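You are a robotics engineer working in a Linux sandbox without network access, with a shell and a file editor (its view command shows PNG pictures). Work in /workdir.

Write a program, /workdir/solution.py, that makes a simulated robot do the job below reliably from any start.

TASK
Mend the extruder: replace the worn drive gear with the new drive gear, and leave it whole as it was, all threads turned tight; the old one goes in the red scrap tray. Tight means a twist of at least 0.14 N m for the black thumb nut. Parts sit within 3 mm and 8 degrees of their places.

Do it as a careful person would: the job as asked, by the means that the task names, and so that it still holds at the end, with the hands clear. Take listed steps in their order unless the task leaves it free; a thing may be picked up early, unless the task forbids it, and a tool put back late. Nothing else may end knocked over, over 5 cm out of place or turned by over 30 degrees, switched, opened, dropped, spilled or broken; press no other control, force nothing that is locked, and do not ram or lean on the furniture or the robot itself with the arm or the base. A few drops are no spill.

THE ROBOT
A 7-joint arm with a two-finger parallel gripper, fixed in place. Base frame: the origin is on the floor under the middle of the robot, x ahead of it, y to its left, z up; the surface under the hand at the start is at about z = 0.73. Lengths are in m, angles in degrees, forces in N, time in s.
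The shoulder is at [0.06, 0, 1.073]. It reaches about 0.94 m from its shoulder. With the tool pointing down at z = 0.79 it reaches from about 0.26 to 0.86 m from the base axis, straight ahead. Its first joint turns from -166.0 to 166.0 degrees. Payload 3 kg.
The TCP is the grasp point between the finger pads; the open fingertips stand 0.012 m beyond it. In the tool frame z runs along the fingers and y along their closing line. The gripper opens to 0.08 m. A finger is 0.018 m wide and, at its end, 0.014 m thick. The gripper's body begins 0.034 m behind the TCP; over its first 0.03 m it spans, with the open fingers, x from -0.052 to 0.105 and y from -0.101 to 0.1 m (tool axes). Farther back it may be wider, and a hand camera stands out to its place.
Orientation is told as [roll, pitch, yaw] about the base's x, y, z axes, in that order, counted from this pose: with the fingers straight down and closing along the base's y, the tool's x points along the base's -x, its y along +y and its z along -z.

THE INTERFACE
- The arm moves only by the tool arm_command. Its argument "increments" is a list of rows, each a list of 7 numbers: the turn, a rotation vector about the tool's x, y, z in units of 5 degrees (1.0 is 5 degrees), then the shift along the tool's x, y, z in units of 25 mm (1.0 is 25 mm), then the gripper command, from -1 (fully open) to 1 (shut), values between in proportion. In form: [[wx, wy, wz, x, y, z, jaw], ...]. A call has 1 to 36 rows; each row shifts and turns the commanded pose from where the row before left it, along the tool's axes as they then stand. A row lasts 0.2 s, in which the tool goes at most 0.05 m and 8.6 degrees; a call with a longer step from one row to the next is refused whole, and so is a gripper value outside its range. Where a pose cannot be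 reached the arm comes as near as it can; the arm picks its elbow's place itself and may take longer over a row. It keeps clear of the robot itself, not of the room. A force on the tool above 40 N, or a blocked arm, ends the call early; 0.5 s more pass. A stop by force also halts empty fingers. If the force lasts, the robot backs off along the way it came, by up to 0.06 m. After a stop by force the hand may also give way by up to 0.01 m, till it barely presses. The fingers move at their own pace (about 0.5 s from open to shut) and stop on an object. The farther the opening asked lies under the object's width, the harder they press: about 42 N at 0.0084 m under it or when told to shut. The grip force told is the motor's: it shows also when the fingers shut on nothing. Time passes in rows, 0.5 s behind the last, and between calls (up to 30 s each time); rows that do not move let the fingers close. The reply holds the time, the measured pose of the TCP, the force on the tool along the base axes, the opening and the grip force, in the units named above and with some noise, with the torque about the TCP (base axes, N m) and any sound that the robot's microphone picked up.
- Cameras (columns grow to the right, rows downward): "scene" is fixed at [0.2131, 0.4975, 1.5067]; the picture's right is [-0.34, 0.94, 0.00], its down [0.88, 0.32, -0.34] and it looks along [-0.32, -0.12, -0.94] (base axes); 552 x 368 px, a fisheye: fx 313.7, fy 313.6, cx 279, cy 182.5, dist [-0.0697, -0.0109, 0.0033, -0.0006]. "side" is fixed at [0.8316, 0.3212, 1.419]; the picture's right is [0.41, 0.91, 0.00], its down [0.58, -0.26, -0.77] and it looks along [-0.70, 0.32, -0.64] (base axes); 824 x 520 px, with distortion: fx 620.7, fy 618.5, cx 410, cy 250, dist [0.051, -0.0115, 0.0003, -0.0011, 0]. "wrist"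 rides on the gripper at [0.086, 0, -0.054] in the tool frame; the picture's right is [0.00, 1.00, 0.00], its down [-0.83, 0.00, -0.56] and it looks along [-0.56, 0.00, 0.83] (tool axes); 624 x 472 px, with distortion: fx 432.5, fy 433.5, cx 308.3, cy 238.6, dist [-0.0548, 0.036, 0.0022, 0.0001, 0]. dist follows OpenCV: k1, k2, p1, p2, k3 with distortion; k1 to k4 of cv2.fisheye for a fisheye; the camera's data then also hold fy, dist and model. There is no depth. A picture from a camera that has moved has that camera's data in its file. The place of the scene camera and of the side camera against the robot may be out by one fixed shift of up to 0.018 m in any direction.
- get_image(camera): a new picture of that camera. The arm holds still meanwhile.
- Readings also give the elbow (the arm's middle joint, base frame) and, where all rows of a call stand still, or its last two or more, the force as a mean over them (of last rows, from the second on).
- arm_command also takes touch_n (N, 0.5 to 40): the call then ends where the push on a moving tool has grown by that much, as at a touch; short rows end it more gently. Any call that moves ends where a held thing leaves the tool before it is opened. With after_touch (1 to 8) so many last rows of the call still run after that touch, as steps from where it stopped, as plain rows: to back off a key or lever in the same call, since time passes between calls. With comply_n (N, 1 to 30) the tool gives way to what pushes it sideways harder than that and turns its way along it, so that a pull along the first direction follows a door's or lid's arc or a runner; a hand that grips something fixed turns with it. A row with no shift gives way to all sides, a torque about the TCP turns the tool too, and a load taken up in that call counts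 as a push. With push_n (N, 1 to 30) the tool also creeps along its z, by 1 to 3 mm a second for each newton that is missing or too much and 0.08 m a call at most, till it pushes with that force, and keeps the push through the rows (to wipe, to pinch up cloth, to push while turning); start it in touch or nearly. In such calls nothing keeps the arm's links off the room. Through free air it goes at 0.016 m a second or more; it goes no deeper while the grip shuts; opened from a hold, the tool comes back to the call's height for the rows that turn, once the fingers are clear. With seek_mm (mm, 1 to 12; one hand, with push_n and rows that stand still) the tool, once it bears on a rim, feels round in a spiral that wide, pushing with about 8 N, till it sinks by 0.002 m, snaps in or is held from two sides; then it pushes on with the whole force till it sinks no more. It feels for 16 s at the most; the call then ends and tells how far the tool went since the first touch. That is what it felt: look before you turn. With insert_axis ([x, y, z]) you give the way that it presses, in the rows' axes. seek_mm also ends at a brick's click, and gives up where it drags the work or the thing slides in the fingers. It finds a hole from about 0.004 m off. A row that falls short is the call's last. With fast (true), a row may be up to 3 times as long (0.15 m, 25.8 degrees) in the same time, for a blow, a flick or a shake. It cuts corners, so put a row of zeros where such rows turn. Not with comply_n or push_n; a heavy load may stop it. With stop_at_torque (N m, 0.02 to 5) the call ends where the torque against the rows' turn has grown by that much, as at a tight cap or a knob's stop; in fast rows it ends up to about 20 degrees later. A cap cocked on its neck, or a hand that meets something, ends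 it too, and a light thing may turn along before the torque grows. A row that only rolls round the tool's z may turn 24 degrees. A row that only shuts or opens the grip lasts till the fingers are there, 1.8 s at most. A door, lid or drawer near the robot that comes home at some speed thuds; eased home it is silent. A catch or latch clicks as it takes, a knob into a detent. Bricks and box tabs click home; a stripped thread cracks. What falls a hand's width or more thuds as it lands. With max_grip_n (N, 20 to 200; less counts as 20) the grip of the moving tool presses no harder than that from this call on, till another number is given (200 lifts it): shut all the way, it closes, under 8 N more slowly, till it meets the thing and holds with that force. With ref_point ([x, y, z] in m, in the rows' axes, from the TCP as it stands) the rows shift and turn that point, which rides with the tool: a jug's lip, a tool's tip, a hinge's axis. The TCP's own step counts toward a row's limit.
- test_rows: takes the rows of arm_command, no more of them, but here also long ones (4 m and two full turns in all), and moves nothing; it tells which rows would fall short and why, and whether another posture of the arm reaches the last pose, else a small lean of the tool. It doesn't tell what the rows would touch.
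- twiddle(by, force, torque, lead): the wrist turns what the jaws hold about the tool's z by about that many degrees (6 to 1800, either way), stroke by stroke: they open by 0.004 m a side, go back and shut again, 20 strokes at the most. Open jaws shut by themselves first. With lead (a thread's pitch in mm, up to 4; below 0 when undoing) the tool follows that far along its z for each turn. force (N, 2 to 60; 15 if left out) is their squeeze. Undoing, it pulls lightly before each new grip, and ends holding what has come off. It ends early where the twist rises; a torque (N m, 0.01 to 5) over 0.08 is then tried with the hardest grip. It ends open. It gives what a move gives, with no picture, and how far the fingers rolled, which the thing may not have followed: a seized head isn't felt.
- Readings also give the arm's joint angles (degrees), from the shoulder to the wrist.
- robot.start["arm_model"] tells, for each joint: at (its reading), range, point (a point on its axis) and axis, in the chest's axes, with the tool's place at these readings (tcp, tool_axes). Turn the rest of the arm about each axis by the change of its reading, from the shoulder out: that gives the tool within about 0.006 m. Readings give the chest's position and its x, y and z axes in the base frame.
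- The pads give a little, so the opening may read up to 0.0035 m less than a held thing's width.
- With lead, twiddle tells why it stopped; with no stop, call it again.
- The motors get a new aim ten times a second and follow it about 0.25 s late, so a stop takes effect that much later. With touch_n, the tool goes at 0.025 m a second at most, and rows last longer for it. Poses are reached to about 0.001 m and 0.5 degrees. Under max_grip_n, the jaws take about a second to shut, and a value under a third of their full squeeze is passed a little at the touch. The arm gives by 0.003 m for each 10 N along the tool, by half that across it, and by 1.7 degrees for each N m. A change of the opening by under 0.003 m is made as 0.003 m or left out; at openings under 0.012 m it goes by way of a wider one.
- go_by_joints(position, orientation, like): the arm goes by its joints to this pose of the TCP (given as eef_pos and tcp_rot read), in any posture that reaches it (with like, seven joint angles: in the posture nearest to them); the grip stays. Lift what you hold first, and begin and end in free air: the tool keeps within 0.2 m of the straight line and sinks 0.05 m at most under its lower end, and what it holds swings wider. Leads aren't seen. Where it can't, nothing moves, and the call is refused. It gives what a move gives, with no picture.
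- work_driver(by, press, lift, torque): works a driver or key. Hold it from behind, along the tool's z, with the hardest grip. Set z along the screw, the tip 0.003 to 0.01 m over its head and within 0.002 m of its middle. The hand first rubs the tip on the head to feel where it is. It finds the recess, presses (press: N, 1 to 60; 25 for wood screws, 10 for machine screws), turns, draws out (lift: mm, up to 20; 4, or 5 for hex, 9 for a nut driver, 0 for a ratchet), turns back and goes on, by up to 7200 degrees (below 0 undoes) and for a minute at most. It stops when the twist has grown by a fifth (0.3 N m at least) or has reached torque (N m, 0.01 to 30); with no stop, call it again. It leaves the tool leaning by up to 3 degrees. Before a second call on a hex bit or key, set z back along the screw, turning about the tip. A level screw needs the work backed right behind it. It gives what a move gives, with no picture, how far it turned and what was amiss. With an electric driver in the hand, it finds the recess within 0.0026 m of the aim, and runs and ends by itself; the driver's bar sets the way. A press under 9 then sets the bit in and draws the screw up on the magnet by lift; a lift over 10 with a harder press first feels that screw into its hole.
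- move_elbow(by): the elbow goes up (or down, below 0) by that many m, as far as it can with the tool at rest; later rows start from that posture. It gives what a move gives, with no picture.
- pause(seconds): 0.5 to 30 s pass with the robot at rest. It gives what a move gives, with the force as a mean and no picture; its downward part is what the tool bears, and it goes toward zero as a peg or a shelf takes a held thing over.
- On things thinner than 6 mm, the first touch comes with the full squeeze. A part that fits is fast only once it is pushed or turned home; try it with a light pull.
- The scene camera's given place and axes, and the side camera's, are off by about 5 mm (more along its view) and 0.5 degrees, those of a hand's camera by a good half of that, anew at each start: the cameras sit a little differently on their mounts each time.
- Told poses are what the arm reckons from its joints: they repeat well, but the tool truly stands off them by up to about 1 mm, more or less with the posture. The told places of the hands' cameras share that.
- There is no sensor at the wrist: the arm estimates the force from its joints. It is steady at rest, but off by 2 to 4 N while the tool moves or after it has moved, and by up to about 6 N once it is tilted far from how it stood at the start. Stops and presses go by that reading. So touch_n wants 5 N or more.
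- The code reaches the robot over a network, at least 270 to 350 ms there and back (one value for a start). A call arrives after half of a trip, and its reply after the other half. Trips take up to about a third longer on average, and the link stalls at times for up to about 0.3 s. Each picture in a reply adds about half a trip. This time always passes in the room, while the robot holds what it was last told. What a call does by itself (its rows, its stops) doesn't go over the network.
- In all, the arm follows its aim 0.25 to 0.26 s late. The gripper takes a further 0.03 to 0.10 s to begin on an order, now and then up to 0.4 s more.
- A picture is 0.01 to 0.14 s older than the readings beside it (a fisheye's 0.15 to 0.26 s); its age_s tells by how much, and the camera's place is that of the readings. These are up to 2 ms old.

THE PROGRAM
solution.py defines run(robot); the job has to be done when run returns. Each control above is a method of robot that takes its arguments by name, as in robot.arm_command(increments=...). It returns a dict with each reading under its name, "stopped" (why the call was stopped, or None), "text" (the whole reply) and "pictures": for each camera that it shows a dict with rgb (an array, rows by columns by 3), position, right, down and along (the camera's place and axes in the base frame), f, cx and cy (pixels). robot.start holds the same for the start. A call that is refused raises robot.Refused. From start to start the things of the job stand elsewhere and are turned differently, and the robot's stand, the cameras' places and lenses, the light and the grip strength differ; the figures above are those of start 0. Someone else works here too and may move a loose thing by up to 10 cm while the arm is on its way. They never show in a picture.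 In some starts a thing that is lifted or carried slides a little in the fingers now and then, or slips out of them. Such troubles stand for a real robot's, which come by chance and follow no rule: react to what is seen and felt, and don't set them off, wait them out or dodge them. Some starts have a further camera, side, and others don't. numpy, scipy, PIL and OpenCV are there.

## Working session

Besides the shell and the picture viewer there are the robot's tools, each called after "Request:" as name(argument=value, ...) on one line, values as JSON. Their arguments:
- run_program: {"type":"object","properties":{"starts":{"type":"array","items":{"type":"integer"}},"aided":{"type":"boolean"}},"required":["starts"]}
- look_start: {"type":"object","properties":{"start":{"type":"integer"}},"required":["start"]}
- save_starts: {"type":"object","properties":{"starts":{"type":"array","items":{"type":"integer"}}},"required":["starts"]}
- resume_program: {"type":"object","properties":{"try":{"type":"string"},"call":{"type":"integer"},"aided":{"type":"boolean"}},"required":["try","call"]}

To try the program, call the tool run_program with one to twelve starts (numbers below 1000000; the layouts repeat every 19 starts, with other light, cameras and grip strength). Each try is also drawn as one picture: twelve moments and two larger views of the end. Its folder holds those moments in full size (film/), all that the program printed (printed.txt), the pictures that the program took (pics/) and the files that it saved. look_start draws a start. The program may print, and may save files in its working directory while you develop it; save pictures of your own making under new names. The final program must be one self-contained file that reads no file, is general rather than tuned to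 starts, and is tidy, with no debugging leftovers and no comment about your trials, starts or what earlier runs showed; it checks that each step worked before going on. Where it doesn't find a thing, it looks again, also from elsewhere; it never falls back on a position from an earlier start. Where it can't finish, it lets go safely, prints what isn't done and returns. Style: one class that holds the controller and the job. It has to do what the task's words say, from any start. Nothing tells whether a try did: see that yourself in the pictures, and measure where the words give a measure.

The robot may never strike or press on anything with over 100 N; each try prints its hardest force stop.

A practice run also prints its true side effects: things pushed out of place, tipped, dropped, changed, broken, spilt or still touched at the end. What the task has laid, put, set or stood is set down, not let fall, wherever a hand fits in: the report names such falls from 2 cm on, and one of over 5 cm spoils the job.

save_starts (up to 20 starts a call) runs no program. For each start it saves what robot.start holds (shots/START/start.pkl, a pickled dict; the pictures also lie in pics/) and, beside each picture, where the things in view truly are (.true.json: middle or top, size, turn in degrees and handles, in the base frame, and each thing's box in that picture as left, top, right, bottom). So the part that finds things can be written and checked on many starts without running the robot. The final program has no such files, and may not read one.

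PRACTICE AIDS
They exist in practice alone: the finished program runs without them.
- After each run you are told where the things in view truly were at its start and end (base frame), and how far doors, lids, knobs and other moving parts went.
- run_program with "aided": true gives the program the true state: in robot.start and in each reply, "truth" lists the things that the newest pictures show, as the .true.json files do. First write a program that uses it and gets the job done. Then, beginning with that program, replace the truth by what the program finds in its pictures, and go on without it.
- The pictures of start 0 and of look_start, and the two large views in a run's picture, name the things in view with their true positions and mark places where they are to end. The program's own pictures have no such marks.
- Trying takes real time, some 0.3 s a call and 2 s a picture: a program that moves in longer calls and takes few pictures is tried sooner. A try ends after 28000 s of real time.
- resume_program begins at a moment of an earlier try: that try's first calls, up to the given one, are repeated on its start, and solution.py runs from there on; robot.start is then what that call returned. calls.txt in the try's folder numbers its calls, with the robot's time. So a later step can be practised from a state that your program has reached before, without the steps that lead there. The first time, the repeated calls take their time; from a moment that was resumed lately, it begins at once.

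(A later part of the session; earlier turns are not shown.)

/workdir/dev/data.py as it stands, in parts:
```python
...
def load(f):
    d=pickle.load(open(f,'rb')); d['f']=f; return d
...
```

```bash
cd /workdir && sed -n 421,900p src/d_job.py
```

```text
        """Looks for a lost thing where it last was, on its stud, round about and on the extruder."""
        last = waist(thing)
        stops = [(np.r_[last[:2], self.frame.t[2] + 0.18], azimuth(last))] * bool(thing.t.any()) + self.tour()
        looks = [partial(self.glance, point, yaw) for point, yaw in stops]
        if thing is not self.tray and thing.t.any():
            near = distance(last[:2], self.frame.t[:2]) < 0.07
            looks[6:6] = [partial(self.discover_on_extruder, yaw) for yaw in (90, 160, 20)]
            looks.insert(0 if near else 4, self.check_stud)
        for look in looks:
            look(thing)
            if thing.state == 'loose':
                self.inspect(thing)
            if thing.state != 'lost':
                return
        raise RuntimeError(f'the {thing.name} is nowhere to be seen')

    def locate(self, thing):
        if thing.state == 'lost':
            self.search(thing)

    # ------------------------------------------------------------ finding the extruder

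    def spot_extruder(self, view):
        """Tries the extruder's shape on every yellow patch of the knob's size."""
        best = SURE, None, None
        for pixel, _, area in blobs(ndimage.binary_opening(hues(view.soft)['yellow'], iterations=2), 40):
            knob = unproject(view, pixel, BENCH + STUD_TOP)
            if not 0.011 < np.sqrt(area) * distance(knob, view.eye) / view.focus[0] < 0.04:
                continue
            self.frame.t, scores = knob - UP * STUD_TOP, {}
            for yaw in range(0, 360, 6):
                self.frame.R = turn(yaw)
                found = edges(view, self.assemble(), step=6)
                scores[yaw] = match(view, found, 7)[1] * (found.share > 0.55)
            self.frame.R = turn(max(scores, key=scores.get))
            score = refine([view], self.assemble(), [], (0.02, 0.02, 0, 0, 0, 0.2), 7)
            if score > best[0] and max(scores.values()) > 0:
                best = score, self.frame.R, self.frame.t
        if best[1] is not None:
            self.frame.R, self.frame.t = best[1:]
        return best[1] is not None

    def find_extruder(self):
        """Sweeps the bench with the camera and confirms what it finds from in front."""
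        start, height = azimuth(self.p), self.p[2]
        for radius, z in ((0.45, height), (0.52, BENCH + 0.3)):
            for swing in (0, -30, 30, -60, 60, -90, 90):
                around = np.clip(start + swing, -150, 150)
                post = pose([*(SHOULDER + radius * turn(around)[:, 0])[:2], z], around, -8)
                self.sweep_to(post)
                first = self.picture()
                if not self.spot_extruder(first):
                    continue
                front = self.at(0, -0.15, 0.27)
                self.sweep_to(pose([*(SHOULDER + 0.45 * turn(azimuth(front))[:, 0])[:2], front[2]], self.yaw(90)))
                self.move(pose(front, self.yaw(90)))
                second = self.picture()
                if refine([second], self.assemble(), [], (0.02, 0.02, 0, 0, 0, 0.2), 25) > SURE:
                    return [second, first]
        raise RuntimeError('the extruder is nowhere to be seen')

    def sweep_to(self, goal):
        """Goes to a pose along an arc round the robot."""
        start = self.here
        a, b = azimuth(start.p), azimuth(goal.p)
        for s in np.linspace(0, 1, int(abs(b - a) / 35) + 2)[1:]:
            radius = (1 - s) * distance(start.p[:2], SHOULDER[:2]) + s * distance(goal.p[:2], SHOULDER[:2])
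            point = [*(SHOULDER + radius * turn(a + s * (b - a))[:, 0])[:2], start.p[2] + s * (goal.p[2] - start.p[2])]
            self.move(pose(point, start.yaw + s * (goal.yaw - start.yaw), goal.pitch))

    def feel_knob(self):
        """The tool's height with the shut fingertips on the knob."""
        self.jaws(0.)
        self.travel(pose(self.at(0, 0, KNOB_TOUCH + 0.02), self.yaw(180)))
        return self.touch_down(self.at(0, 0, KNOB_TOUCH - 0.014)[2])

    def survey(self):
        """Measures the extruder's pose along with the camera's seat, maps the bench and finds the loose things."""
        views = self.find_extruder()
        steps = (np.arange(CELLS) - CELLS // 2) * CELL
        self.cells = self.frame.t + np.stack(np.meshgrid(steps, steps, [0], indexing='ij'), -1)[:, :, 0]
        self.move(pose(self.at(0, -0.03, 0.22), self.yaw(90)))
        views.append(self.picture())
        for swing, z in ((0, 0.15), (-70, 0.155), (80, 0.155), (160, 0.16)):
            self.move(pose(self.at(0, 0, z), azimuth(self.frame.t) + swing))
            views.append(self.picture())
        if refine(views[2:], self.assemble(), [], (0.02, 0.02, 0.003, 0, 0, 0.2), 30, self.fix) < SURE:
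            raise RuntimeError('the extruder does not look as it should')
        self.frame.t[2] = self.cells[..., 2] = self.feel_knob() - KNOB_TOUCH
        self.shift(UP * 0.02)
        refine(views[2:], self.assemble(), [], (0.02, 0.02, 0, 0, 0, 0.2), 10, self.fix)
        for view in views:
            remount(view, self.fix)
            self.chart(view)
        for thing in (self.tray, self.new):
            thing.R = self.frame.R
            for view in views:
                if thing.state == 'lost':
                    self.discover(view, thing)
            self.locate(thing)
            self.chart(views[0])

    # ------------------------------------------------------------ taking and setting down

    def holds(self):
        """Whether the part is still in the jaws; if it is not, it counts as lost."""
        if self.held and abs(self.reading['gripper_width'] - self.held.width) > 0.004:
            part = self.held
            self.others()
            self.held, part.state = None, 'lost'
            self.jaws(min(self.reading['gripper_width'], part.width) + 0.011)
            self.move(backed_off(self.here, 0.03), 0.01)
        return self.held is not None

    def grasp(self, part, grip):
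        """Comes in along the fingers from nearby and shuts them on a part."""
        if not self.settle(backed_off(grip, 0.024)):
            return False
        if not self.move(grip, 0.005, touch_n=8) and not self.move(grip, 0.002, touch_n=8) and distance(self.p, grip.p) > 0.003:
            self.move(backed_off(grip), 0.01)
            return False
        self.jaws(0.)
        offset = (part.t - self.p) @ self.R
        offset[1] -= (waist(part) - self.p) @ self.R[:, 1]
        part.grip = SimpleNamespace(R=self.R.T @ part.R, t=offset, tilt=wrap(tilt(part, grip.yaw) - grip.pitch))
        self.held, part.state = part, 'held'
        return self.holds()

    def release(self, state):
        """Opens the jaws and draws back; gives the part."""
        part = self.held
        self.others()
        self.jaws(part.width + 0.011)
        self.held, part.state = None, state
        self.move(backed_off(self.here), 0.01)
        return part

    def take_off(self, part):
        """Takes a part off its stud or shaft."""
        self.jaws(part.width + 0.011)
        grip = grip_pose(part, azimuth(part.t) - 70 if part.kind == 'nut' else self.yaw(part.across))
        above = pose([*grip.p[:2], self.at(0, 0, 0.125)[2]], grip.yaw)
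        if not (self.travel(above) and self.grasp(part, grip)):
            self.holds()
            self.check_stud(part)
            return False
        if part.kind == 'nut' and not self.unscrew(part):
            return False
        clear = grip.p[2] - underside(part) + self.at(0, 0, STUD_TOP + 0.012)[2]
        if not self.rise_to(clear, 0.004) and self.holds():
            self.release('on')
            self.check_stud(part)
        return self.holds()

    def plan_grip(self, part):
        """The roomiest way to take a loose part, favouring those that leave it nearest upright."""
        upright = part.round and abs(part.R[2, 2]) > 0.99
        liked = bearing(part.R) + part.across
        plans = []
        for yaw in liked + np.arange(0, 360, 10 if upright else 180):
            for pitch in PITCHES:
                then, rest = setting_pitch(part, wrap(tilt(part, yaw) - pitch))
                cost = (abs(rest) + 0.3 * abs(then)) * (part is not self.worn) + 0.4 * abs(pitch) + 0.02 * abs(wrap(yaw - liked))
                plans.append((cost, grip_pose(part, yaw, pitch)))
        points = self.obstacles(but=part)
        points = points[points[:, 2] > underside(part) + 0.001]
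        places = [place for _, place in sorted(plans, key=lambda plan: plan[0]) if reachable(backed_off(place))]
        for gap, enough in ((0.014, 0.005), (0.007, 0.001)):
            grip = roomiest(places, points, hand_boxes(part.width + gap), enough)
            if grip and grip.room >= enough:
                break
        if not grip or grip.room < -0.004:
            raise RuntimeError(f'the hand cannot get at the {part.name}')
        return grip, part.width + gap

    def pick_up(self, part):
        """Takes a loose part, after a last look at it."""
        grip, opening = self.plan_grip(part)
        self.jaws(opening)
        before = posed(part, part.R, part.t)
        if self.sight(part, backed_off(grip)) < 0.7:
            self.inspect(part)
        if part.state != 'loose' or not self.travel(backed_off(grip)):
            return False
        self.look(closely=part)
        turned = Rotation.from_matrix(before.R.T @ part.R).magnitude()
        if part.state != 'loose' or distance(waist(before), waist(part)) > 0.004 or turned > 0.15:
            return False
        if not self.grasp(part, grip_pose(part, grip.yaw + wrap(bearing(part.R) - bearing(before.R)), grip.pitch)):
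            return False
        self.move(backed_off(grip), 0.012)
        return self.holds()

    def putting_pose(self, place, yaw, pitch):
        """The pose at which the held part, or else a fingertip, touches a surface at this place."""
        part, R = self.held, tool_axes(yaw, pitch)
        carried = posed(part, R @ part.grip.R, R @ part.grip.t)
        return pose(place - np.r_[waist(carried)[:2], min(underside(carried), -tip_depth(pitch))], yaw, pitch)

    def put(self, goal, rest):
        """Sets the held part down by touch from above a pose and sees how it lies."""
        self.shift(goal.p + UP * 0.012 - self.aim[0])
        if not self.holds() or distance(self.p[:2], goal.p[:2]) > 0.004:
            return
        self.touch_down(goal.p[2] - 0.003)
        if self.holds():
            part = self.release('loose')
            lying = rested(part, turn(goal.yaw, rest) if rest else turn(bearing(part.R)), self.floor(waist(part)))
            part.R, part.t = lying.R, lying.t
            self.look(closely=part)

    def park(self):
        """Sets the held part down on a free spot of the bench, as upright as the wrist allows."""
        part, shunned = self.held, []
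        pitch, rest = setting_pitch(part, part.grip.tilt)
        pitch *= abs(pitch) > 3
        room = 0.1 if rest else 0.045 + part.cloud[:, 0].max()
        for _ in range(4):
            points = self.obstacles()
            low = np.vstack([points[points[:, 2] < BENCH + 0.06], *shunned])
            spots = [self.at(x, y, 0) for x in np.arange(-0.24, 0.25, 0.02) for y in np.arange(-0.26, -0.05, 0.02)]
            spots = [spot for spot in spots if self.on_bench(spot)]
            spots.sort(key=lambda spot: distance(spot, self.frame.t) - 10 * min(distance(low[:, :2], spot[:2]).min(), room))
            liked = [azimuth(self.frame.t) + 90] if rest or abs(pitch) > 25 else self.yaw(np.array([90, 120, 60, 150, 30]))
            goal = roomiest((self.putting_pose(spot, yaw, pitch) for spot in spots[:150] for yaw in liked),
                            points, hand_boxes(part.width + 0.014), 0.012)
            if not goal or goal.room < 0.002:
                break
            arrived = self.travel(pose(goal.p + UP * HOVER, goal.yaw, pitch))
            if not self.holds():
                return
            view = self.look()
            marks = unproject(view, np.argwhere(self.strange(view))[:, ::-1], self.frame.t[2])
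            if arrived and (distance(marks[:, :2], goal.p[:2]) < 0.025).sum() < 300 and \
                    clearance(self.obstacles(), goal, hand_boxes(part.width + 0.014)) > 0.002:
                self.put(goal, rest)
            if not self.held:
                return
            shunned.append(goal.p[None])
        raise RuntimeError(f'there is no free spot for the {part.name}')

    def scrap(self):
        """Sets the held gear down in the tray."""
        for _ in range(5):
            self.locate(self.tray)
            if not self.holds():
                return
            spots = [self.tray.t + self.tray.R @ [x, y, TRAY[-1].high] for x in (0, 0.015, -0.015, 0.03, -0.03) for y in (0, 0.015, -0.015)]
            yaws = self.yaw(90 + np.array(sorted(range(-180, 180, 15), key=abs)))
            points = self.obstacles()
            goal = roomiest((self.putting_pose(spot, yaw, pitch) for pitch in PITCHES[:5] for spot in spots for yaw in yaws),
                            points[points[:, 2] > self.frame.t[2] + 0.006], hand_boxes(self.worn.width + 0.011), 0.006)
            if not goal or goal.room < 0:
                break
            before = posed(self.tray, self.tray.R, self.tray.t)
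            for height in (0.11, HOVER):
                arrived = self.travel(pose(goal.p + UP * height, goal.yaw, goal.pitch))
                if not self.holds():
                    return
                self.look()
                if self.tray.state == 'lost' or distance(before.t, self.tray.t) > 0.004:
                    break
            else:
                if arrived:
                    self.put(goal, 90 * round(self.worn.grip.tilt / 90))
                if not self.held:
                    return
        raise RuntimeError('the hand cannot get into the scrap tray')

    # ------------------------------------------------------------ fitting

    def comes_free(self):
        """Pulls lightly; a nut that is off its thread follows."""
        before = self.p[2]
        self.send([[0, 0, 0, 0, 0, -0.001]] * 4)
        if self.p[2] - before > 0.0022:
            return True
        self.send([[0, 0, 0, 0, 0, 0.002]] * 2)
        return False

    def regrip(self, nut, grip, angle):
        """Opens, rolls back and takes the nut again."""
        self.jaws(nut.width + 0.012)
        self.roll(-angle)
        self.move(grip)
        self.jaws(0.)
        return self.holds()

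    def unscrew(self, nut):
        """Turns the held nut till it is off its thread."""
        self.jaws(0., max_grip_n=200)
        grip = grip_pose(nut, self.here.yaw)
        left = self.at(*nut.seat)[2] + THREAD - nut.t[2]
        for _ in range(16):
            self.roll(-STROKE)
            left -= LEAD * STROKE / 360
            if left < 0.0003 and self.comes_free():
                return self.holds()
            grip.p[2] += LEAD * STROKE / 360 * (left > 0)
            if not self.regrip(nut, grip, -STROKE):
                return False
        self.release('on')
        raise RuntimeError(f'the {nut.name} does not come off')

    def screw(self, nut):
        """Starts the held nut on its thread and turns it down till the pads slip on it."""
        self.roll(STROKE)
        if self.comes_free() or not self.holds():
            return False
        tight = grip_pose(self.seated(nut), self.here.yaw + STROKE)
        grip, left = pose(tight.p, tight.yaw), THREAD
        for _ in range(int(THREAD / LEAD * 360 / STROKE) + 1):
            left = max(left - LEAD * STROKE / 360, 0)
            grip.p = tight.p + UP * left
            if not self.regrip(nut, grip, STROKE):
                return False
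            self.roll(STROKE, max_grip_n=45)
        return True

    def mount(self):
        """Puts the held part on its stud or shaft, or sets it down to be taken better; tells whether it is home."""
        part = self.held
        if abs(part.grip.tilt) > 3:
            self.park()
            return False
        yaw = self.yaw(part.across if part.round else heading(part.grip.R[:, 0] * [-1, -1, 1]))
        if part.kind == 'nut':
            yaw = azimuth(self.at(*part.seat)) + 170
        R = tool_axes(yaw)
        home = pose(self.at(*part.seat) - R @ part.grip.t, yaw)
        rests = home.p[2] + (THREAD if part.kind == 'nut' else 0)
        above = pose(home.p + UP * (STUD_TOP + 0.012 - part.seat[2]), yaw)
        if not (self.travel(above) and self.settle(above)):
            if self.holds():
                self.park()
            return False
        self.touch_down(rests - 0.002)
        if self.holds() and (self.p[2] > rests + 0.0015 or part is self.knob):
            self.send([np.zeros(6)] * 3, push_n=28 if part is self.knob else 6, seek_mm=4)
            self.aim = self.p, self.R
        if not self.holds():
            return False
        if self.p[2] > rests + 0.0075 or part.kind == 'nut' and not self.screw(part):
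            if self.holds() and self.rise_to(above.p[2], 0.005) and self.holds():
                self.park()
            return False
        self.release('on')
        return self.is_home(part)

    def is_home(self, part):
        """Checks by eye that a part is down on its seat; the knob is felt as well, and pressed if it stands high."""
        height = self.check_stud(part)
        if part is self.knob and height is not None:
            for _ in range(2):
                height = self.feel_knob() - self.at(0, 0, KNOB_TOUCH)[2]
                if height < 0.001:
                    break
                self.send([np.zeros(6)] * 15, push_n=30)
                self.aim = self.p, self.R
                self.shift(UP * 0.02)
            self.rise_to(self.at(0, 0, 0.135)[2])
        return height is not None and height < 0.002

    # ------------------------------------------------------------ the job

    def take(self, part):
        """Gets a part into the jaws from wherever it is; tells whether that worked."""
        self.locate(part)
        return self.pick_up(part) if part.state == 'loose' else self.take_off(part)

    def remove(self, part):
        for _ in range(8):
            if self.take(part):
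                self.park()
            self.locate(part)
            if part.state == 'loose' and underside(part) < self.frame.t[2] + 0.01:
                return
        raise RuntimeError(f'the {part.name} could not be taken off')

    def discard(self, part):
        for _ in range(8):
            if self.take(part):
                self.scrap()
            self.locate(part)
            if part.state == 'loose' and self.in_tray(waist(part)):
                return
        raise RuntimeError(f'the {part.name} could not be put in the tray')

    def install(self, part):
        for _ in range(16):
            self.locate(part)
            if part.state == 'on':
                self.remove(part)
            if self.pick_up(part) and self.mount():
                return
        raise RuntimeError(f'the {part.name} could not be put on')

    def withdraw(self):
        """Leaves nothing in the hand and the hand clear of the work."""
        if self.held and self.holds():
            try:
                self.park()
            except RuntimeError:
                self.touch_down(self.frame.t[2])
                self.release('loose')
        self.rise_to(max(self.p[2], BENCH + 0.2))
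        if self.cells is not None:
            self.view_from(self.at(0, -0.1, 0.24), self.yaw(90))

    def run(self):
        outer = [self.knob, *self.nuts, self.cover]
        steps = [('find the extruder, the new gear and the tray', self.survey, ())]
        steps += [(f'take off the {part.name}', self.remove, (part,)) for part in outer]
        steps += [('put the worn gear in the scrap tray', self.discard, (self.worn,))]
        steps += [(f'put on the {part.name}', self.install, (part,)) for part in (self.new, self.cover, *self.nuts, self.knob)]
        try:
            while steps:
                steps[0][1](*steps[0][2])
                steps.pop(0)
            print('The extruder is mended and the worn gear is in the scrap tray.')
        except (RuntimeError, self.robot.Refused) as trouble:
            print(f'Stopped, as {trouble}. Not done: ' + '; '.join(step[0] for step in steps) + '.')
        self.withdraw()


def run(robot):
    ExtruderRepair(robot).run()
```

```bash
cd /workdir && cat dev/devtail.py dev/build.py dev/ed.py dev/rep.py dev/h_torque.py dev/h_mast.py; ls runs dev; df -h . | tail -1
```

```text
# ================================================================ DEV HARNESS
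import pickle, traceback, time, functools
TRUE = {'feed knob': 'feed knob', 'first thumb nut': 'black thumb nut', 'second thumb nut': 'black thumb nut', 'cover': 'extruder cover',
        'worn gear': 'worn drive gear', 'new gear': 'new drive gear', 'scrap tray': 'red scrap tray'}
LOG = open('log.txt', 'w')
def brief(x):
    if isinstance(x, SimpleNamespace):
        if hasattr(x, 'name'): return x.name
        if hasattr(x, 'yaw'): return 'pose(%s y%.0f p%.0f%s)' % (np.round(x.p, 4).tolist(), x.yaw, x.pitch, ' room %.4f' % x.room if hasattr(x, 'room') else '')
        return 'view'
    if isinstance(x, (tuple, list)): return '(' + ', '.join(map(brief, x)) + ')'
    if isinstance(x, (float, np.floating)): return '%.4f' % x
    if isinstance(x, np.ndarray): return str(np.round(x, 3).tolist())
    return str(x)
class Proxy:
    def __init__(s, robot): s.r = robot; s.start = robot.start; s.Refused = robot.Refused; s.job = None; s.calls = 0; s.truth = robot.start.get('truth')
    def __getattr__(s, name):
        def call(**k):
            r = getattr(s.r, name)(**k); s.calls += 1; s.last = r
            if r.get('truth'): s.truth = r['truth']
            heard = [x[:110] for x in r['text'].split('\n') if 'heard' in x or 'reach' in x]
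            if heard or r.get('stopped') and 'touch_n' not in k: s.job.log('   ~', heard, (r.get('stopped') or '')[:150], r['eef_pos'], 'F', r['ft_force'], 'w', r['gripper_width'])
            return r
        return call
class Dev(ExtruderRepair):
    depth = 0; n = 0; stack = []
    def log(s, *a):
        print('%6.1f #%d' % (s.reading['time'], s.robot.calls), ' ' * s.depth + ' '.join(map(str, a)), file=LOG, flush=True)
    def note(s, *a):
        s.log(*a); print('%.0f' % s.reading['time'], *a)
    def true_of(s, th):
        c = surface(th).mean(0); o = [o for o in (s.robot.truth or []) if o['name'] == TRUE[th.name] and 'centre' in o]
        return min(o, key=lambda o: distance(o['centre'], c)) if o else None
    def tell(s, th):
        cl = th.cloud; c = th.t + th.R @ ((cl.min(0) + cl.max(0)) / 2); o = s.true_of(th)
        t = '%s %s %s tilt %.0f yaw %.0f' % (th.name, th.state, np.round(c, 4).tolist(), np.degrees(np.arccos(np.clip(th.R[2, 2], -1, 1))), wrap(bearing(th.R)))
        return t + (' | true err %s tilt %s yaw %s' % (np.round((c - o['centre']) * 1000, 1).tolist(), o['tilt'], o['yaw']) if o else '')
    def picture(s):
        r = s.robot.get_image(camera='wrist'); pic = r['pictures']['wrist']; s.others()
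        state = {k: v for k, v in vars(s).items() if k not in ('robot', 'reading', 'cells', 'surroundings', 'bare', 'bench')}
        state.update(bench=np.packbits(s.bench), origin=None if s.cells is None else s.cells[0, 0].copy())
        tag = '-'.join(s.stack[-3:])
        pickle.dump(dict(tag=tag, pic=pic, p=s.p, R=s.R, truth=r.get('truth'), state=state), open('v%03d_%s.pkl' % (s.n, tag), 'wb'))
        s.log('picture', s.n); s.n += 1
        return make_view(pic, s.fix)
    def track(s, view, th, closely):
        was = s.tell(th); super().track(view, th, closely)
        if closely or th.state == 'lost': s.log('track', s.tell(th))
        if th.state == 'lost': s.note('GONE', th.name)
    def discover(s, view, th):
        super().discover(view, th)
        if th.state != 'lost': s.log('found', s.tell(th))
    def holds(s):
        h = s.held; w = s.reading['gripper_width']; r = super().holds()
        if h and not r: s.note('LOST FROM JAWS', h.name, w, s.stack[-1])
        return r
def traced(name):
    f = getattr(Dev, name)
    def g(s, *a, **k):
        s.log('>', name, *map(brief, a)); s.depth += 1; s.stack.append(name)
        try: r = f(s, *a, **k)
        finally: s.depth -= 1; s.stack.pop()
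        th = [x for x in a if isinstance(x, SimpleNamespace) and hasattr(x, 'name')]
        if r is not None or name in ('search',): s.log('<', name, brief(r), s.tell(th[0]) if th and name in ('search', 'check_stud', 'grasp') else '')
        return r
    setattr(Dev, name, g)
#HOOKS
for _n in 'survey glance find_extruder feel_knob remove discard install take_off pick_up plan_grip grasp park put scrap mount screw unscrew comes_free touch_down check_stud search inspect discover_on_extruder withdraw'.split(): traced(_n)
def run(robot):
    proxy = Proxy(robot); job = proxy.job = Dev(proxy); t0 = time.process_time()
    try: job.run()
    except Exception: print(traceback.format_exc()[-1500:])
    print('time %.0f calls %d pictures %d cpu %.0f' % (job.reading['time'], proxy.calls, job.n, time.process_time() - t0))
import sys,glob
s=''.join(open(f).read() for f in sorted(glob.glob('/workdir/src/[a-d]_*.py')))
if len(sys.argv)>1 and sys.argv[1]!='final':
    t=open('/workdir/dev/devtail.py').read()
    t=t.replace('#HOOKS',''.join(open('/workdir/dev/'+h+'.py').read() for h in sys.argv[2:]))
    s+=t
compile(s,'solution.py','exec'); open('/workdir/solution.py','w').write(s); print(len(s.split('\n')),'lines')
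def edit(path, *pairs):
    s=open('/workdir/'+path).read()
    for a,b in zip(pairs[::2],pairs[1::2]):
        assert s.count(a)==1,(s.count(a),a)
        s=s.replace(a,b)
    open('/workdir/'+path,'w').write(s)
def method(name,text,path='src/d_job.py'):
    import re
    s=open('/workdir/'+path).read()
    m=re.search(r'^( *)def %s\(.*\n(?:\1 .*\n|\n(?=\1 ))*'%name,s,re.M); assert m,name
    open('/workdir/'+path,'w').write(s[:m.start()]+text.strip('\n')+('\n' if text.strip() else '')+s[m.end()+(not text.strip()):])
# replay helper: rebuild the controller's state from a saved picture
import pickle,glob,numpy as np,cv2,os,time,sys
for _f in sorted(glob.glob('/workdir/src/[a-d]_*.py')): exec(compile(open(_f).read(),_f,'exec'))
exec('\n'.join(open('/workdir/dev/data.py').read().split('\n')[2:]))
def revive(f):
    d=load(f); j=ExtruderRepair.__new__(ExtruderRepair); st=dict(d['state'])
    bench=np.unpackbits(st.pop('bench'))[:CELLS*CELLS].reshape(CELLS,CELLS)>0; o=st.pop('origin')
    vars(j).update(st); j.bench=bench; j.bare=bench.copy()
    for th in j.things: th.shape=KINDS[th.kind]['shape']
    j.frame.shape=FRAME
    j.cells=None if o is None else o+np.stack(np.meshgrid(np.arange(CELLS)*CELL,np.arange(CELLS)*CELL,[0],indexing='ij'),-1)[:,:,0]
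    j.reading=dict(eef_pos=d['p'],tcp_rot=Rotation.from_matrix(d['R']@DOWN).as_euler('xyz',degrees=True),time=0)
    if o is not None:
        beyond = ndimage.distance_transform_edt(~j.bench)[::2, ::2] * CELL
        j.surroundings=(j.cells[::2, ::2] + UP * np.minimum(0.01 + 1.45 * beyond, 0.27)[..., None])[(beyond > 0) & (beyond < 0.19)]
    return j,make_view(d['pic'],j.fix),d
def overlay(j,v,d,sc=1,strange=True):
    uv=[(edges(v,[b],[o for o in j.others() if o is not b]).pixels,(0,255,0)) for b in j.others()]
    m=draw(v,uv,sc,text=os.path.basename(d['f'])[:-4],r=12)
    if strange and j.cells is not None:
        s=np.zeros(v.rgb.shape[:2],np.uint8); s[:CLEAR_ROWS]=j.strange(v); s=cv2.resize(s,m.shape[1::-1])
        m[s>0]=m[s>0]*0.5+np.array([127,0,127])
    return m
if __name__=='__main__':
    mont([overlay(*revive(f),sc=float(sys.argv[2])) for f in sys.argv[3:]],int(sys.argv[1]))
_roll=Dev.roll
def _nutyaw(s):
    o=s.true_of(s.held) if s.held else None
    return o and (o['yaw'],o['centre'][2])
def roll(s,angle,**k):
    if 'max_grip_n' not in k: return _roll(s,angle,**k)
    X=(0.24,0.3)[s.held is s.nuts[1]]; y0=s.here.yaw; ok=_roll(s,angle,stop_at_torque=X,**k); gone=y0-s.here.yaw
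    if not ok: _roll(s,angle-gone)
    s.trips=getattr(s,'trips',[])+['-' if ok else '%.0f'%gone]
    if len(s.trips)==10: s.note('TRIPS',X,*s.trips,'grip',s.reading['grip_force']); s.trips=[]
    return True
Dev.roll=roll
_unscrew=Dev.unscrew
def unscrew(s,nut):
    if not getattr(s,'tested',0):
        s.tested=1; y=s.here; s.robot.get_image(camera='wrist'); a=_nutyaw(s)
        s.jaws(0.031); s.roll(-100); s.jaws(0.,max_grip_n=45); _roll(s,100); s.robot.get_image(camera='wrist')
        s.note('OVERTIGHTEN',a,_nutyaw(s),s.reading['grip_force'])
    return _unscrew(s,nut)
Dev.unscrew=unscrew
def _run(s):
    def show(t): r=s.reading; print(t,r['eef_pos'],r['tcp_rot'],r['joint angles'],r['elbow'],[x[:150] for x in r['text'].split('\n') if 'reach' in x])
    s.move(pose([-0.3,0.55,1.12],150)); show('a')
    g=s.here; g.yaw=295; s.move(g); show('b')
    for p in (-25,-45,-65):
        g=s.here; g.pitch=p; g.yaw=295; s.move(g); show('c'); s.picture()
Dev.run=_run
dev:
a.png
aid1.py
b.png
base.py
box.pkl
build.py
c.png
data.py
devtail.py
e1.py
e2.py
e3.py
e4.py
e5.py
e6.py
e7.py
e8.py
e9.py
ed.py
geo0.py
h_mast.py
h_torque.py
mont.py
rep.py
show.py
t1.py
t10.py
t2.py
t3.py
t4.py
t5.py
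t6.py
t7.py
t8.py
t9.py
truth.py
vis.py

runs:
002_start0
003_start0
004_start0
005_start0
006_start0
007_start0
008_start0
009_start0
010_start0
011_start0
012_start0
013_start1
013_start4
014_start21
014_start22
014_start24
014_start25
014_start26
014_start27
014_start28
014_start29
014_start30
014_start31
014_start35
014_start37
015_start0
016_start0
017_start32
017_start33
017_start34
017_start36
017_start39
017_start40
017_start42
017_start43
017_start46
017_start48
017_start49
017_start56
018_start43
019_start43
020_start43
021_start43
/dev/vda        252G  3.6G   78G   5% /
```

```bash
cd /workdir && for r in 017 018 019 020 021; do echo == $r; head -c 2500 runs/${r}_start43/printed.txt; echo; done; head -30 runs/017_start43/log.txt; ls runs/017_start43 | head -20; cat dev/data.py
```

```text
== 017
Stopped, as the scrap tray is nowhere to be seen. Not done: find the extruder, the new gear and the tray; take off the feed knob; take off the first thumb nut; take off the second thumb nut; take off the cover; put the worn gear in the scrap tray; put on the new gear; put on the cover; put on the first thumb nut; put on the second thumb nut; put on the feed knob.
time 95 calls 56 pictures 21 cpu 11

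== 018

== 019
{'at': [57.76, -46.89, 51.7, 136.61, 35.67, 79.34, 90.98], 'range': [[-164.0, 164.0], [-99.0, 99.0], [-164.0, 164.0], [6.0, 174.0], [-164.0, 164.0], [-33.0, 179.0], [-209.0, 119.0]], 'point': [[0.06, 0.0, 0.0], [0.06, 0.0, 0.0], [-0.0631, -0.1951, 0.216], [-0.0992, -0.131, 0.2533], [-0.1544, 0.2578, 0.2478], [-0.1544, 0.2578, 0.2478], [-0.156, 0.3457, 0.1407]], 'axis': [[0.0, 0.0, 1.0], [-0.8459, 0.5334, 0.0], [-0.3894, -0.6175, 0.6834], [-0.8103, -0.1231, -0.573], [-0.0179, 0.9824, -0.1858], [-0.9998, -0.0182, 0.0001], [-0.0001, -0.0008, -1.0]], 'slides': [False, False, False, False, False, False, False], 'tcp': [-0.156, 0.3456, 0.0407], 'tool_axes': [[-1.0, -0.0011, 0.0001], [-0.0011, 1.0, -0.0008], [-0.0001, -0.0008, -1.0]]}
would fall short: row 1 (row 1: the arm would meet the robot's body; short by 0.269 m and 0.0 degrees; another posture of the arm reaches the last pose)
would fall short: row 1 (row 1: the arm would meet the robot's body; short by 0.192 m and 0.0 degrees; another posture of the arm reaches the last pose)
every row is in reach
refused it found no way there; nothing moved
refused it found no way there; nothing moved

== 020
a [-0.4006, 0.4502, 1.1202] [-0.1, 0.1, 60.1] [12.5, -39.4, 102.2, 88.2, 38.7, 83.8, 53.0] [-0.1668, 0.0331, 1.3059] []
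b [-0.4003, 0.45, 1.1202] [0.3, 0.0, 19.9] [14.2, -45.0, 96.3, 88.2, 44.8, 86.5, 90.1] [-0.183, 0.023, 1.2902] []
c [-0.3995, 0.4506, 1.12] [-0.2, -45.1, 20.3] [8.6, -65.2, 94.9, 66.5, 20.1, 102.4, 94.3] [-0.2391, 0.0379, 1.1991] []
c [-0.3998, 0.4504, 1.1197] [-0.2, -64.7, 20.3] [6.5, -74.3, 93.1, 59.5, 9.7, 107.4, 92.2] [-0.2529, 0.047, 1.154] []
c [-0.3997, 0.4501, 1.12] [0.7, -85.2, 19.3] [6.3, -83.8, 90.3, 57.8, -1.4, 108.6, 88.4] [-0.2611, 0.048, 1.107] []
time 11 calls 9 pictures 3 cpu 0

== 021
a [-0.2937, 0.5424, 1.1202] [0.1, 0.3, 143.9] [-0.3, -62.2, 82.6, 84.8, 62.5, 99.3, -53.1] [-0.2138, 0.0831, 1.2299] ["out of reach, approached as far as the arm can: row 22 (row 22: the arm would meet the robot's body; short by 0.01 m and 6.0 degrees)"]
b [-0.2939, 0.5421, 1.1202] [-0.3, 0.6, -64.9] [0.6, -61.2, 83.1, 86.0, 62.1, 97.6, -204.2] [-0.213, 0.079, 1.2342] []
c [-0.294, 0.5422, 1.12] [-0.3, 0.6, -65.1] [0.6, -61.3, 83.0, 86.0, 62.1, 97.6, -204.0] [-0.213, 0.079, 1.2342] ["out of reach, approached as far as the arm can: row 1 (row 1: the arm would meet the robot's body; short by 0.0 m and 6.0 degrees)"]
c [-0.294, 0.5422, 1.12] [-0.3, 0.6, -65.1] [0.6, -61.3, 83.0, 86.0, 62.1, 97.6, -204.0] [-0.213, 0.079, 1.2342] ["out of reach, approached as far as the arm can: row 1 (row 1: the arm would meet the robot's body; short by 0.0 m and 7.0 degrees)"]
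c [-0.294, 0.5422, 1.12] [-0.3, 0.6, -65.1] [0.6, -61.3, 83.0, 86.0, 62.1, 97.6, -204.0] [-0.213, 0.079, 1.2342] ["out of reach, approached as far as the arm can: row 1 (row 1: the arm would meet the robot's body; short by 0.0 m and 7.0 degrees)"]
time 16 calls 8 pictures 3 cpu 0

   0.0 #0 > survey
   0.0 #0  > find_extruder
   4.4 #2   picture 0
   4.4 #3      ~ ["out of reach, approached as far as the arm can: row 3 (row 3: the arm would meet the robot's body; short by 0."]  [-0.0755, 0.4128, 1.1135] F [-0.9, 0.7, -1.3] w 0.08
   8.3 #4   picture 1
   8.3 #5      ~ ["out of reach, approached as far as the arm can: row 1 (row 1: the arm would meet the robot's body; short by 0."]  [-0.0762, 0.4128, 1.1132] F [-0.8, 0.7, -1.3] w 0.08
  12.0 #6      ~ ["out of reach, approached as far as the arm can: row 1 (row 1: the arm would meet the robot's body; short by 0."]  [-0.0762, 0.4128, 1.1132] F [-0.9, 0.6, -1.1] w 0.08
  13.0 #7   picture 2
  13.0 #7  < find_extruder (view, view) 
  13.0 #8     ~ ["out of reach, approached as far as the arm can: row 1 (row 1: the arm would meet the robot's body; short by 0."]  [-0.0762, 0.4128, 1.1132] F [-0.8, 0.6, -1.2] w 0.08
  14.7 #9  picture 3
  14.7 #10     ~ ["out of reach, approached as far as the arm can: row 1 (row 1: the arm would meet the robot's body; short by 0."]  [-0.0762, 0.4128, 1.1132] F [-0.8, 0.6, -1.2] w 0.08
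  16.4 #11  picture 4
  16.4 #12     ~ ["out of reach, approached as far as the arm can: row 1 (row 1: the arm would meet the robot's body; short by 0."]  [-0.0762, 0.4128, 1.1132] F [-0.8, 0.6, -1.2] w 0.08
  17.9 #13  picture 5
  17.9 #14     ~ ["out of reach, approached as far as the arm can: row 1 (row 1: the arm would meet the robot's body; short by 0."]  [-0.0762, 0.4128, 1.1132] F [-0.8, 0.6, -1.2] w 0.08
  19.6 #15  picture 6
  19.6 #16     ~ ["out of reach, approached as far as the arm can: row 1 (row 1: the arm would meet the robot's body; short by 0."]  [-0.0762, 0.4128, 1.1132] F [-0.8, 0.6, -1.2] w 0.08
  21.2 #17  picture 7
  21.2 #17  > feel_knob
  23.4 #19      ~ ["out of reach, approached as far as the arm can: row 1 (row 1: the arm would meet the robot's body; short by 0."]  [-0.0762, 0.4128, 1.1132] F [-0.7, 0.7, -1.2] w 0.0
  24.5 #19   > touch_down 0.8229
  58.2 #24   < touch_down 0.8183 
  58.2 #24  < feel_knob 0.8183 
  59.3 #25  > search scrap tray
  59.3 #25   > glance [0.165, 0.697, 0.921] 97.1229 scrap tray
  61.8 #27       ~ ["out of reach, approached as far as the arm can: row 1 (row 1: the arm would meet the robot's body; short by 0."]  [-0.0688, 0.4171, 0.9199] F [-1.9, 2.0, -0.3] w 0.0
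  63.0 #28    picture 8
  63.0 #28   > glance [0.16, 0.736, 0.901] 7.1229 scrap tray
  63.0 #29       ~ ["out of reach, approached as far as the arm can: row 1 (row 1: the arm would meet the robot's body; short by 0."]  [-0.0689, 0.417, 0.9199] F [-1.9, 2.0, -0.3] w 0.0
calls.txt
film
film.png
log.txt
pics
printed.txt
solution.py
v000_survey-find_extruder.pkl
v001_survey-find_extruder.pkl
v002_survey-find_extruder.pkl
v003_survey.pkl
v004_survey.pkl
v005_survey.pkl
v006_survey.pkl
v007_survey.pkl
v008_survey-search-glance.pkl
v009_survey-search-glance.pkl
v010_survey-search-glance.pkl
v011_survey-search-glance.pkl
v012_survey-search-glance.pkl
import pickle,glob,numpy as np,cv2,os,time
for _f in sorted(glob.glob('/workdir/src/[a-c]_*.py')): exec(compile(open(_f).read(),_f,'exec'))
NS=SimpleNamespace
NAME = dict(knob='feed knob', nut='black thumb nut', cover='extruder cover', worn='worn drive gear', new='new drive gear', tray='red scrap tray')
def load(f):
    d=pickle.load(open(f,'rb')); d['f']=f; return d
def runs(pat='01[34]_*'): return [r for r in sorted(glob.glob('/workdir/runs/'+pat)) if len(glob.glob(r+'/v*.pkl'))>6]
def shots(run,*tags): return [f for f in sorted(glob.glob(run+'/v*.pkl')) if any(os.path.basename(f)[5:].startswith(t) for t in tags)]
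def things(d,name): return [o for o in d['truth'] if o['name']==NAME.get(name,name) and 'centre' in o]
def ext_truth(run):
    for f in shots(run,'over','scan'):
        d=load(f); c=things(d,'extruder cover'); n=things(d,'black thumb nut')
        if c and len(n)==2: return np.array([*np.mean([o['centre'][:2] for o in c+n],0),0.73]),c[0]['yaw']
def draw(v,uvs,sc=2,crop=None,gamma=0.8,text=None,r=16):
    m=(cv2.resize((v.rgb[...,::-1]/255.)**gamma,None,fx=sc,fy=sc,interpolation=cv2.INTER_CUBIC).clip(0,1)*255).astype(np.uint8).copy()
    for uv,col in uvs:
        for p in uv: cv2.circle(m,(int((p[0]+.5)*sc*16-8),int((p[1]+.5)*sc*16-8)),r,col,-1,cv2.LINE_AA,4)
    if crop is not None:
        x,y,w,h=[int(k*sc) for k in crop]; m=np.pad(m,((1200,1200),(1200,1200),(0,0)))[y+1200:y+1200+h,x+1200:x+1200+w].copy()
    if text: cv2.putText(m,text,(4,14),0,0.45,(0,255,255),1)
    return m
def closeup(v,bodies,size=0.022,px=240,text=None,others=(),c=None):
    b=bodies[0]; c=surface(b).mean(0) if c is None else c; uv=project(v,c); s=433*size/distance(c,v.eye)
    return cv2.resize(draw(v,[(edges(v,bodies,others).pixels,(0,255,0))],px/2/s,(uv[0]-s,uv[1]-s,2*s,2*s),text=text,r=12),(px,px))
def mont(ims,cols,out='/workdir/dev/a.png'):
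    h=max(m.shape[0] for m in ims); w=max(m.shape[1] for m in ims)
    W=np.zeros((h*((len(ims)+cols-1)//cols),w*cols,3),np.uint8)
    for i,m in enumerate(ims): W[i//cols*h:i//cols*h+m.shape[0],i%cols*w:i%cols*w+m.shape[1]]=m
    cv2.imwrite(out,W)
def assembled(o,R,on=('cover','nut0','nut1','knob')):
    seat=dict(cover=(COVER,0,67),nut0=(NUT,-STUD_X,76),nut1=(NUT,STUD_X,76),knob=(KNOB,0,78),gear=(GEAR,0,47))
    return [NS(shape=FRAME,R=R,t=np.array(o))]+[NS(shape=seat[k][0],R=R,t=o+R@[seat[k][1]/1e3,0,seat[k][2]/1e3]) for k in on]
def calib(run):
    o,yaw=ext_truth(run); fix=np.zeros(6); bs=assembled(o,turn(yaw))
    refine([make_view(load(f)['pic'],fix) for f in shots(run,'cal','over')[1:]],bs,[],(.02,.02,0,0,0,.2),30,fix)
    return bs[0],fixhead: cannot open 'runs/018_start43/printed.txt' for reading: No such file or directory
```

```bash
cd /workdir && export OMP_NUM_THREADS=1 && python - <<'E'
import pickle,glob,numpy as np,json
rows=[]
for f in sorted(glob.glob('shots/*/start.pkl'),key=lambda f:int(f.split('/')[1])):
    s=pickle.load(open(f,'rb')); n=int(f.split('/')[1])
    p=np.array(s['eef_pos']); az=np.degrees(np.arctan2(p[1],p[0]-0.06))
    ex=None
    for t in glob.glob(f.replace('start.pkl','pics/*.true.json')):
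        T=json.load(open(t)); T=T if isinstance(T,list) else T.get('things',T)
        for o in T:
            if o['name']=='feed knob': ex=o.get('centre')
    rows.append((round(az),n,n%19,np.round(p,2).tolist(),s['tcp_rot'][2],s['joint angles'],np.round(s['elbow'],2).tolist(),ex and round(np.degrees(np.arctan2(ex[1],ex[0]-0.06))),ex and round(np.hypot(ex[1],ex[0]-0.06),2)))
for r in sorted(rows)[::-1][:14]: print(r)
print('...')
for r in sorted(rows)[:8]: print(r)
E
```

```text
(129, 1009, 2, [-0.22, 0.35, 1.01], -0.1, [60.6, -32.3, 65.4, 140.4, 34.3, 59.3, 103.0], [-0.07, -0.08, 1.36], 91, np.float64(0.73))
(123, 1039, 13, [-0.17, 0.36, 1.09], 0.0, [60.9, -39.7, 53.4, 137.7, 32.7, 71.8, 95.6], [-0.08, -0.11, 1.35], 75, np.float64(0.72))
(115, 1021, 14, [-0.17, 0.49, 1.1], 0.0, [67.7, -3.7, 46.9, 117.1, 3.0, 65.5, 113.3], [0.02, 0.06, 1.39], 76, np.float64(0.77))
(114, 1014, 7, [-0.15, 0.46, 1.09], -0.1, [83.2, -8.9, 29.5, 124.8, 5.0, 63.2, 110.2], [0.02, 0.03, 1.4], 80, np.float64(0.75))
(111, 1008, 1, [-0.14, 0.5, 1.02], 0.0, [110.2, 1.0, 1.1, 124.8, 0.0, 54.1, 111.4], [0.03, 0.08, 1.39], 70, np.float64(0.77))
(109, 1027, 1, [-0.11, 0.47, 1.09], -0.1, [80.2, -9.9, 27.9, 125.2, 5.2, 63.8, 105.4], [0.02, 0.02, 1.4], 70, np.float64(0.77))
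(106, 1052, 7, [-0.07, 0.44, 1.07], 0.0, [68.7, -19.4, 35.3, 136.3, 12.7, 60.3, 96.1], [0.0, -0.02, 1.39], 80, np.float64(0.75))
(106, 12, 12, [-0.07, 0.47, 1.06], 0.1, [56.3, -13.4, 47.1, 129.7, 11.3, 60.1, 96.8], [-0.0, 0.02, 1.39], 75, np.float64(0.64))
(105, 15, 15, [-0.06, 0.47, 1.03], 0.1, [47.0, -15.6, 55.8, 133.8, 15.6, 56.1, 92.8], [-0.02, 0.02, 1.39], 78, np.float64(0.64))
(105, 0, 0, [-0.05, 0.41, 1.1], -0.1, [72.9, -25.8, 29.2, 137.4, 13.5, 66.1, 94.1], [0.0, -0.06, 1.39], 72, np.float64(0.73))
(104, 1024, 17, [-0.05, 0.44, 1.01], 0.1, [58.0, -15.9, 45.4, 139.8, 14.2, 52.3, 93.5], [-0.01, 0.0, 1.39], 69, np.float64(0.74))
(101, 1020, 13, [-0.03, 0.48, 1.1], 0.0, [53.2, -15.4, 44.3, 126.4, 11.8, 65.2, 91.5], [-0.0, 0.01, 1.39], 75, np.float64(0.72))
(101, 7, 7, [-0.04, 0.49, 1.09], 0.0, [57.9, -10.9, 41.5, 125.7, 8.1, 62.8, 95.2], [0.01, 0.03, 1.4], 80, np.float64(0.75))
(100, 1041, 15, [-0.02, 0.48, 1.02], 0.1, [43.8, -11.2, 54.8, 133.7, 11.4, 53.2, 91.2], [0.0, 0.04, 1.39], 78, np.float64(0.64))
...
(-85, 1017, 10, [0.1, -0.4, 1.06], 0.0, [-83.3, -25.1, -1.4, 145.7, -0.7, 59.4, -84.2], [0.05, 0.06, 1.39], -37, np.float64(0.6))
(-59, 1018, 11, [0.24, -0.3, 1.03], 0.0, [-58.8, -33.8, -0.5, 156.8, -0.2, 57.1, -59.0], [0.0, 0.09, 1.38], -30, np.float64(0.6))
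(-55, 1055, 10, [0.32, -0.37, 1.01], 0.1, [-52.5, -11.3, -2.1, 141.3, -0.6, 50.1, -54.2], [0.07, -0.02, 1.4], -37, np.float64(0.6))
(-47, 1011, 4, [0.36, -0.32, 1.11], -0.1, [4.2, -29.1, -45.0, 133.3, -21.4, 69.6, -29.1], [-0.04, -0.07, 1.38], -40, np.float64(0.62))
(-46, 1004, 16, [0.37, -0.32, 1.09], -0.1, [4.6, -28.0, -46.0, 135.7, -21.6, 66.1, -28.6], [-0.03, -0.07, 1.38], -13, np.float64(0.56))
(-41, 16, 16, [0.35, -0.25, 1.1], 0.1, [-22.9, -31.6, -16.6, 144.4, -9.4, 66.4, -33.4], [-0.04, 0.02, 1.38], -13, np.float64(0.56))
(-33, 11, 11, [0.43, -0.23, 1.04], 0.0, [13.2, -24.2, -43.8, 141.9, -19.7, 57.6, -17.2], [-0.0, -0.07, 1.39], -30, np.float64(0.6))
(-29, 1036, 10, [0.37, -0.17, 1.02], 0.0, [-19.0, -31.0, -10.2, 157.0, -6.5, 53.7, -23.9], [-0.03, 0.02, 1.39], -37, np.float64(0.6))
```

View /workdir/runs/021_start43/film.png

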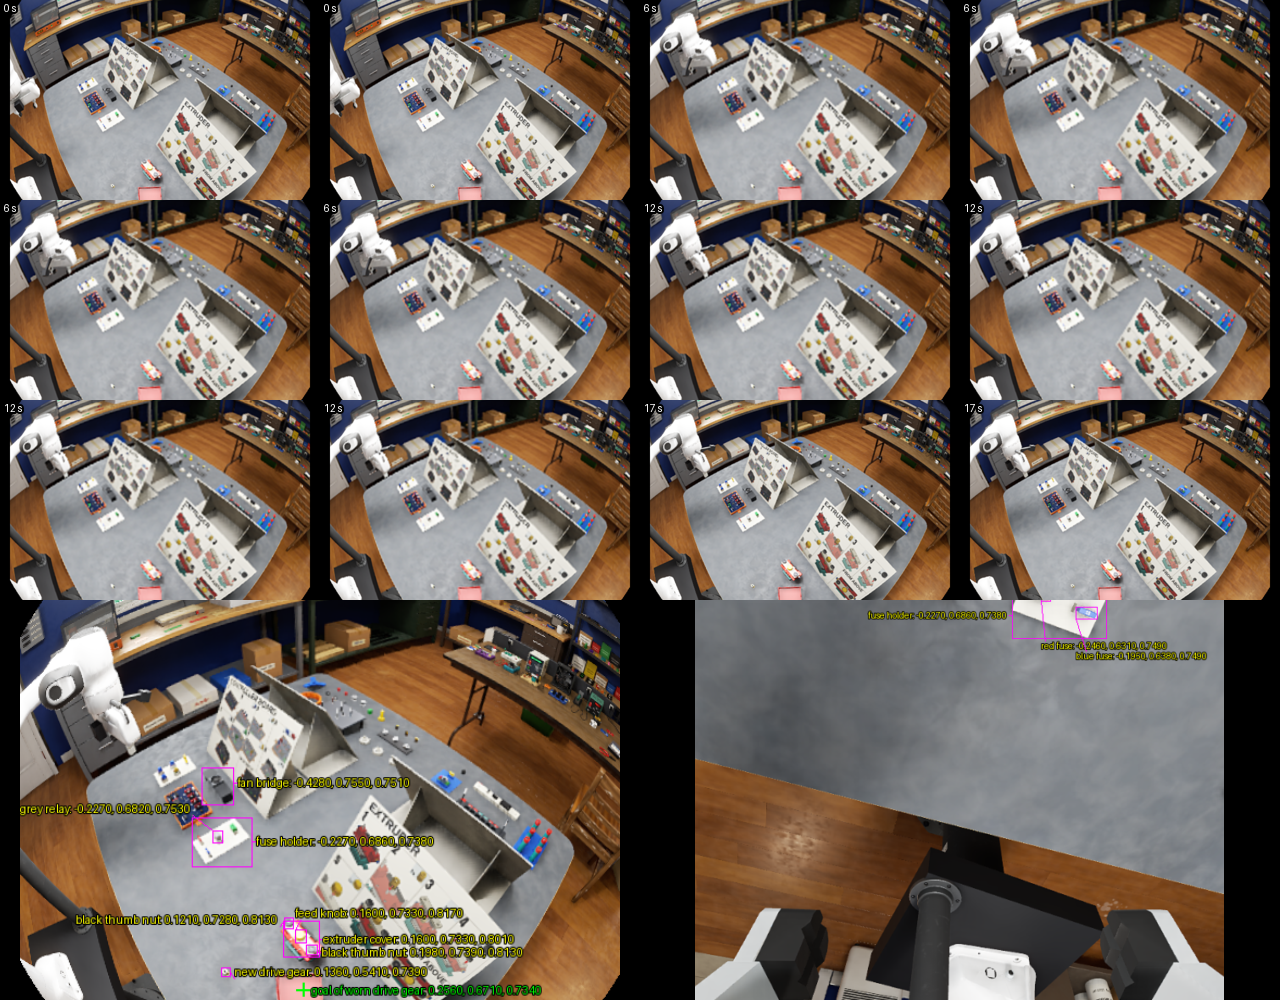

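```bash
cd /workdir && ls runs/021_start43 runs/021_start43/film runs/020_start43/pics runs/021_start43/pics runs/018_start43; cat runs/017_start43/calls.txt | head; sed -n '/^def _run/,$p' runs/019_start43/solution.py | head -20
```

```text
runs/018_start43:
pics

runs/020_start43/pics:
000_scene.json
000_scene.png
000_side.json
000_side.png
000_wrist.json
000_wrist.png
005_wrist.json
005_wrist.png
007_wrist.json
007_wrist.png
009_wrist.json
009_wrist.png
010_scene.json
010_scene.png

runs/021_start43:
calls.txt
film
film.png
log.txt
pics
printed.txt
solution.py
v000_.pkl
v001_.pkl
v002_.pkl

runs/021_start43/film:
00_0s.png
01_0s.png
02_6s.png
03_6s.png
04_6s.png
05_6s.png
06_12s.png
07_12s.png
08_12s.png
09_12s.png
10_17s.png
11_17s.png

runs/021_start43/pics:
000_scene.json
000_scene.png
000_side.json
000_side.png
000_wrist.json
000_wrist.png
006_wrist.json
006_wrist.png
008_wrist.json
008_wrist.png
010_wrist.json
010_wrist.png
1 4.4 s arm_command
2 4.8 s get_image
3 8.3 s arm_command
4 8.6 s get_image
5 12.0 s arm_command
6 13.0 s arm_command
7 13.4 s get_image
8 14.7 s arm_command
9 15.1 s get_image
10 16.4 s arm_command
```

```bash
cd /workdir && tail -22 runs/019_start43/solution.py | cut -c1-260; python - <<'E'
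import pickle
s=pickle.load(open('/workdir/shots/1009/start.pkl','rb')); print(s.keys()); print(s['text'][:1500])
E
```

```text
import numpy as np
from scipy.spatial.transform import Rotation as Rot
import pickle
def run(robot):
    print(robot.start['arm_model'])
    def show(t,r): print(t,r['eef_pos'],r['tcp_rot'],r['joint angles'],r['elbow'],r['stopped'],[x for x in r['text'].split('\n') if 'reach' in x])
    for rows in ([[0,0,0,-12,8,4,-1]],[[0,0,0,-12,0,4,-1]],[[0,0,0,0,8,4,-1]]):
        print(robot.test_rows(increments=rows)['text'])
    for like in (None,[75,-10,0,125,0,60,0]):
        try:
            k=dict(like=like) if like else {}
            show('joints',robot.go_by_joints(position=[0.15,0.48,1.03],orientation=[0,0,80],**k))
        except robot.Refused as e: print('refused',e)
    for c in ('scene','side'): robot.get_image(camera=c)
dict_keys(['stopped', 'text', 'time', 'eef_pos', 'tcp_rot', 'ft_force', 'wrist_torque', 'gripper_width', 'grip_force', 'joint angles', 'elbow', 'chest position', 'chest axes', 'pictures', 'arm_model'])
time: 0.0
eef_pos: [-0.2201, 0.3469, 1.0145]
tcp_rot: [0.1, 0.0, -0.1]
ft_force: [-0.1, 0.1, -0.3]
wrist_torque: [-0.01, -0.02, -0.03]
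gripper_width: 0.0801
grip_force: 0.0
joint angles: [60.6, -32.3, 65.4, 140.4, 34.3, 59.3, 103.0]
elbow: [-0.0739, -0.0849, 1.3589]
chest position: [0.0001, 0.0001, 1.0729]
chest axes: [[1.0, 0.0, 0.0], [0.0, 1.0, 0.0], [0.0, 0.0, 1.0]]
```

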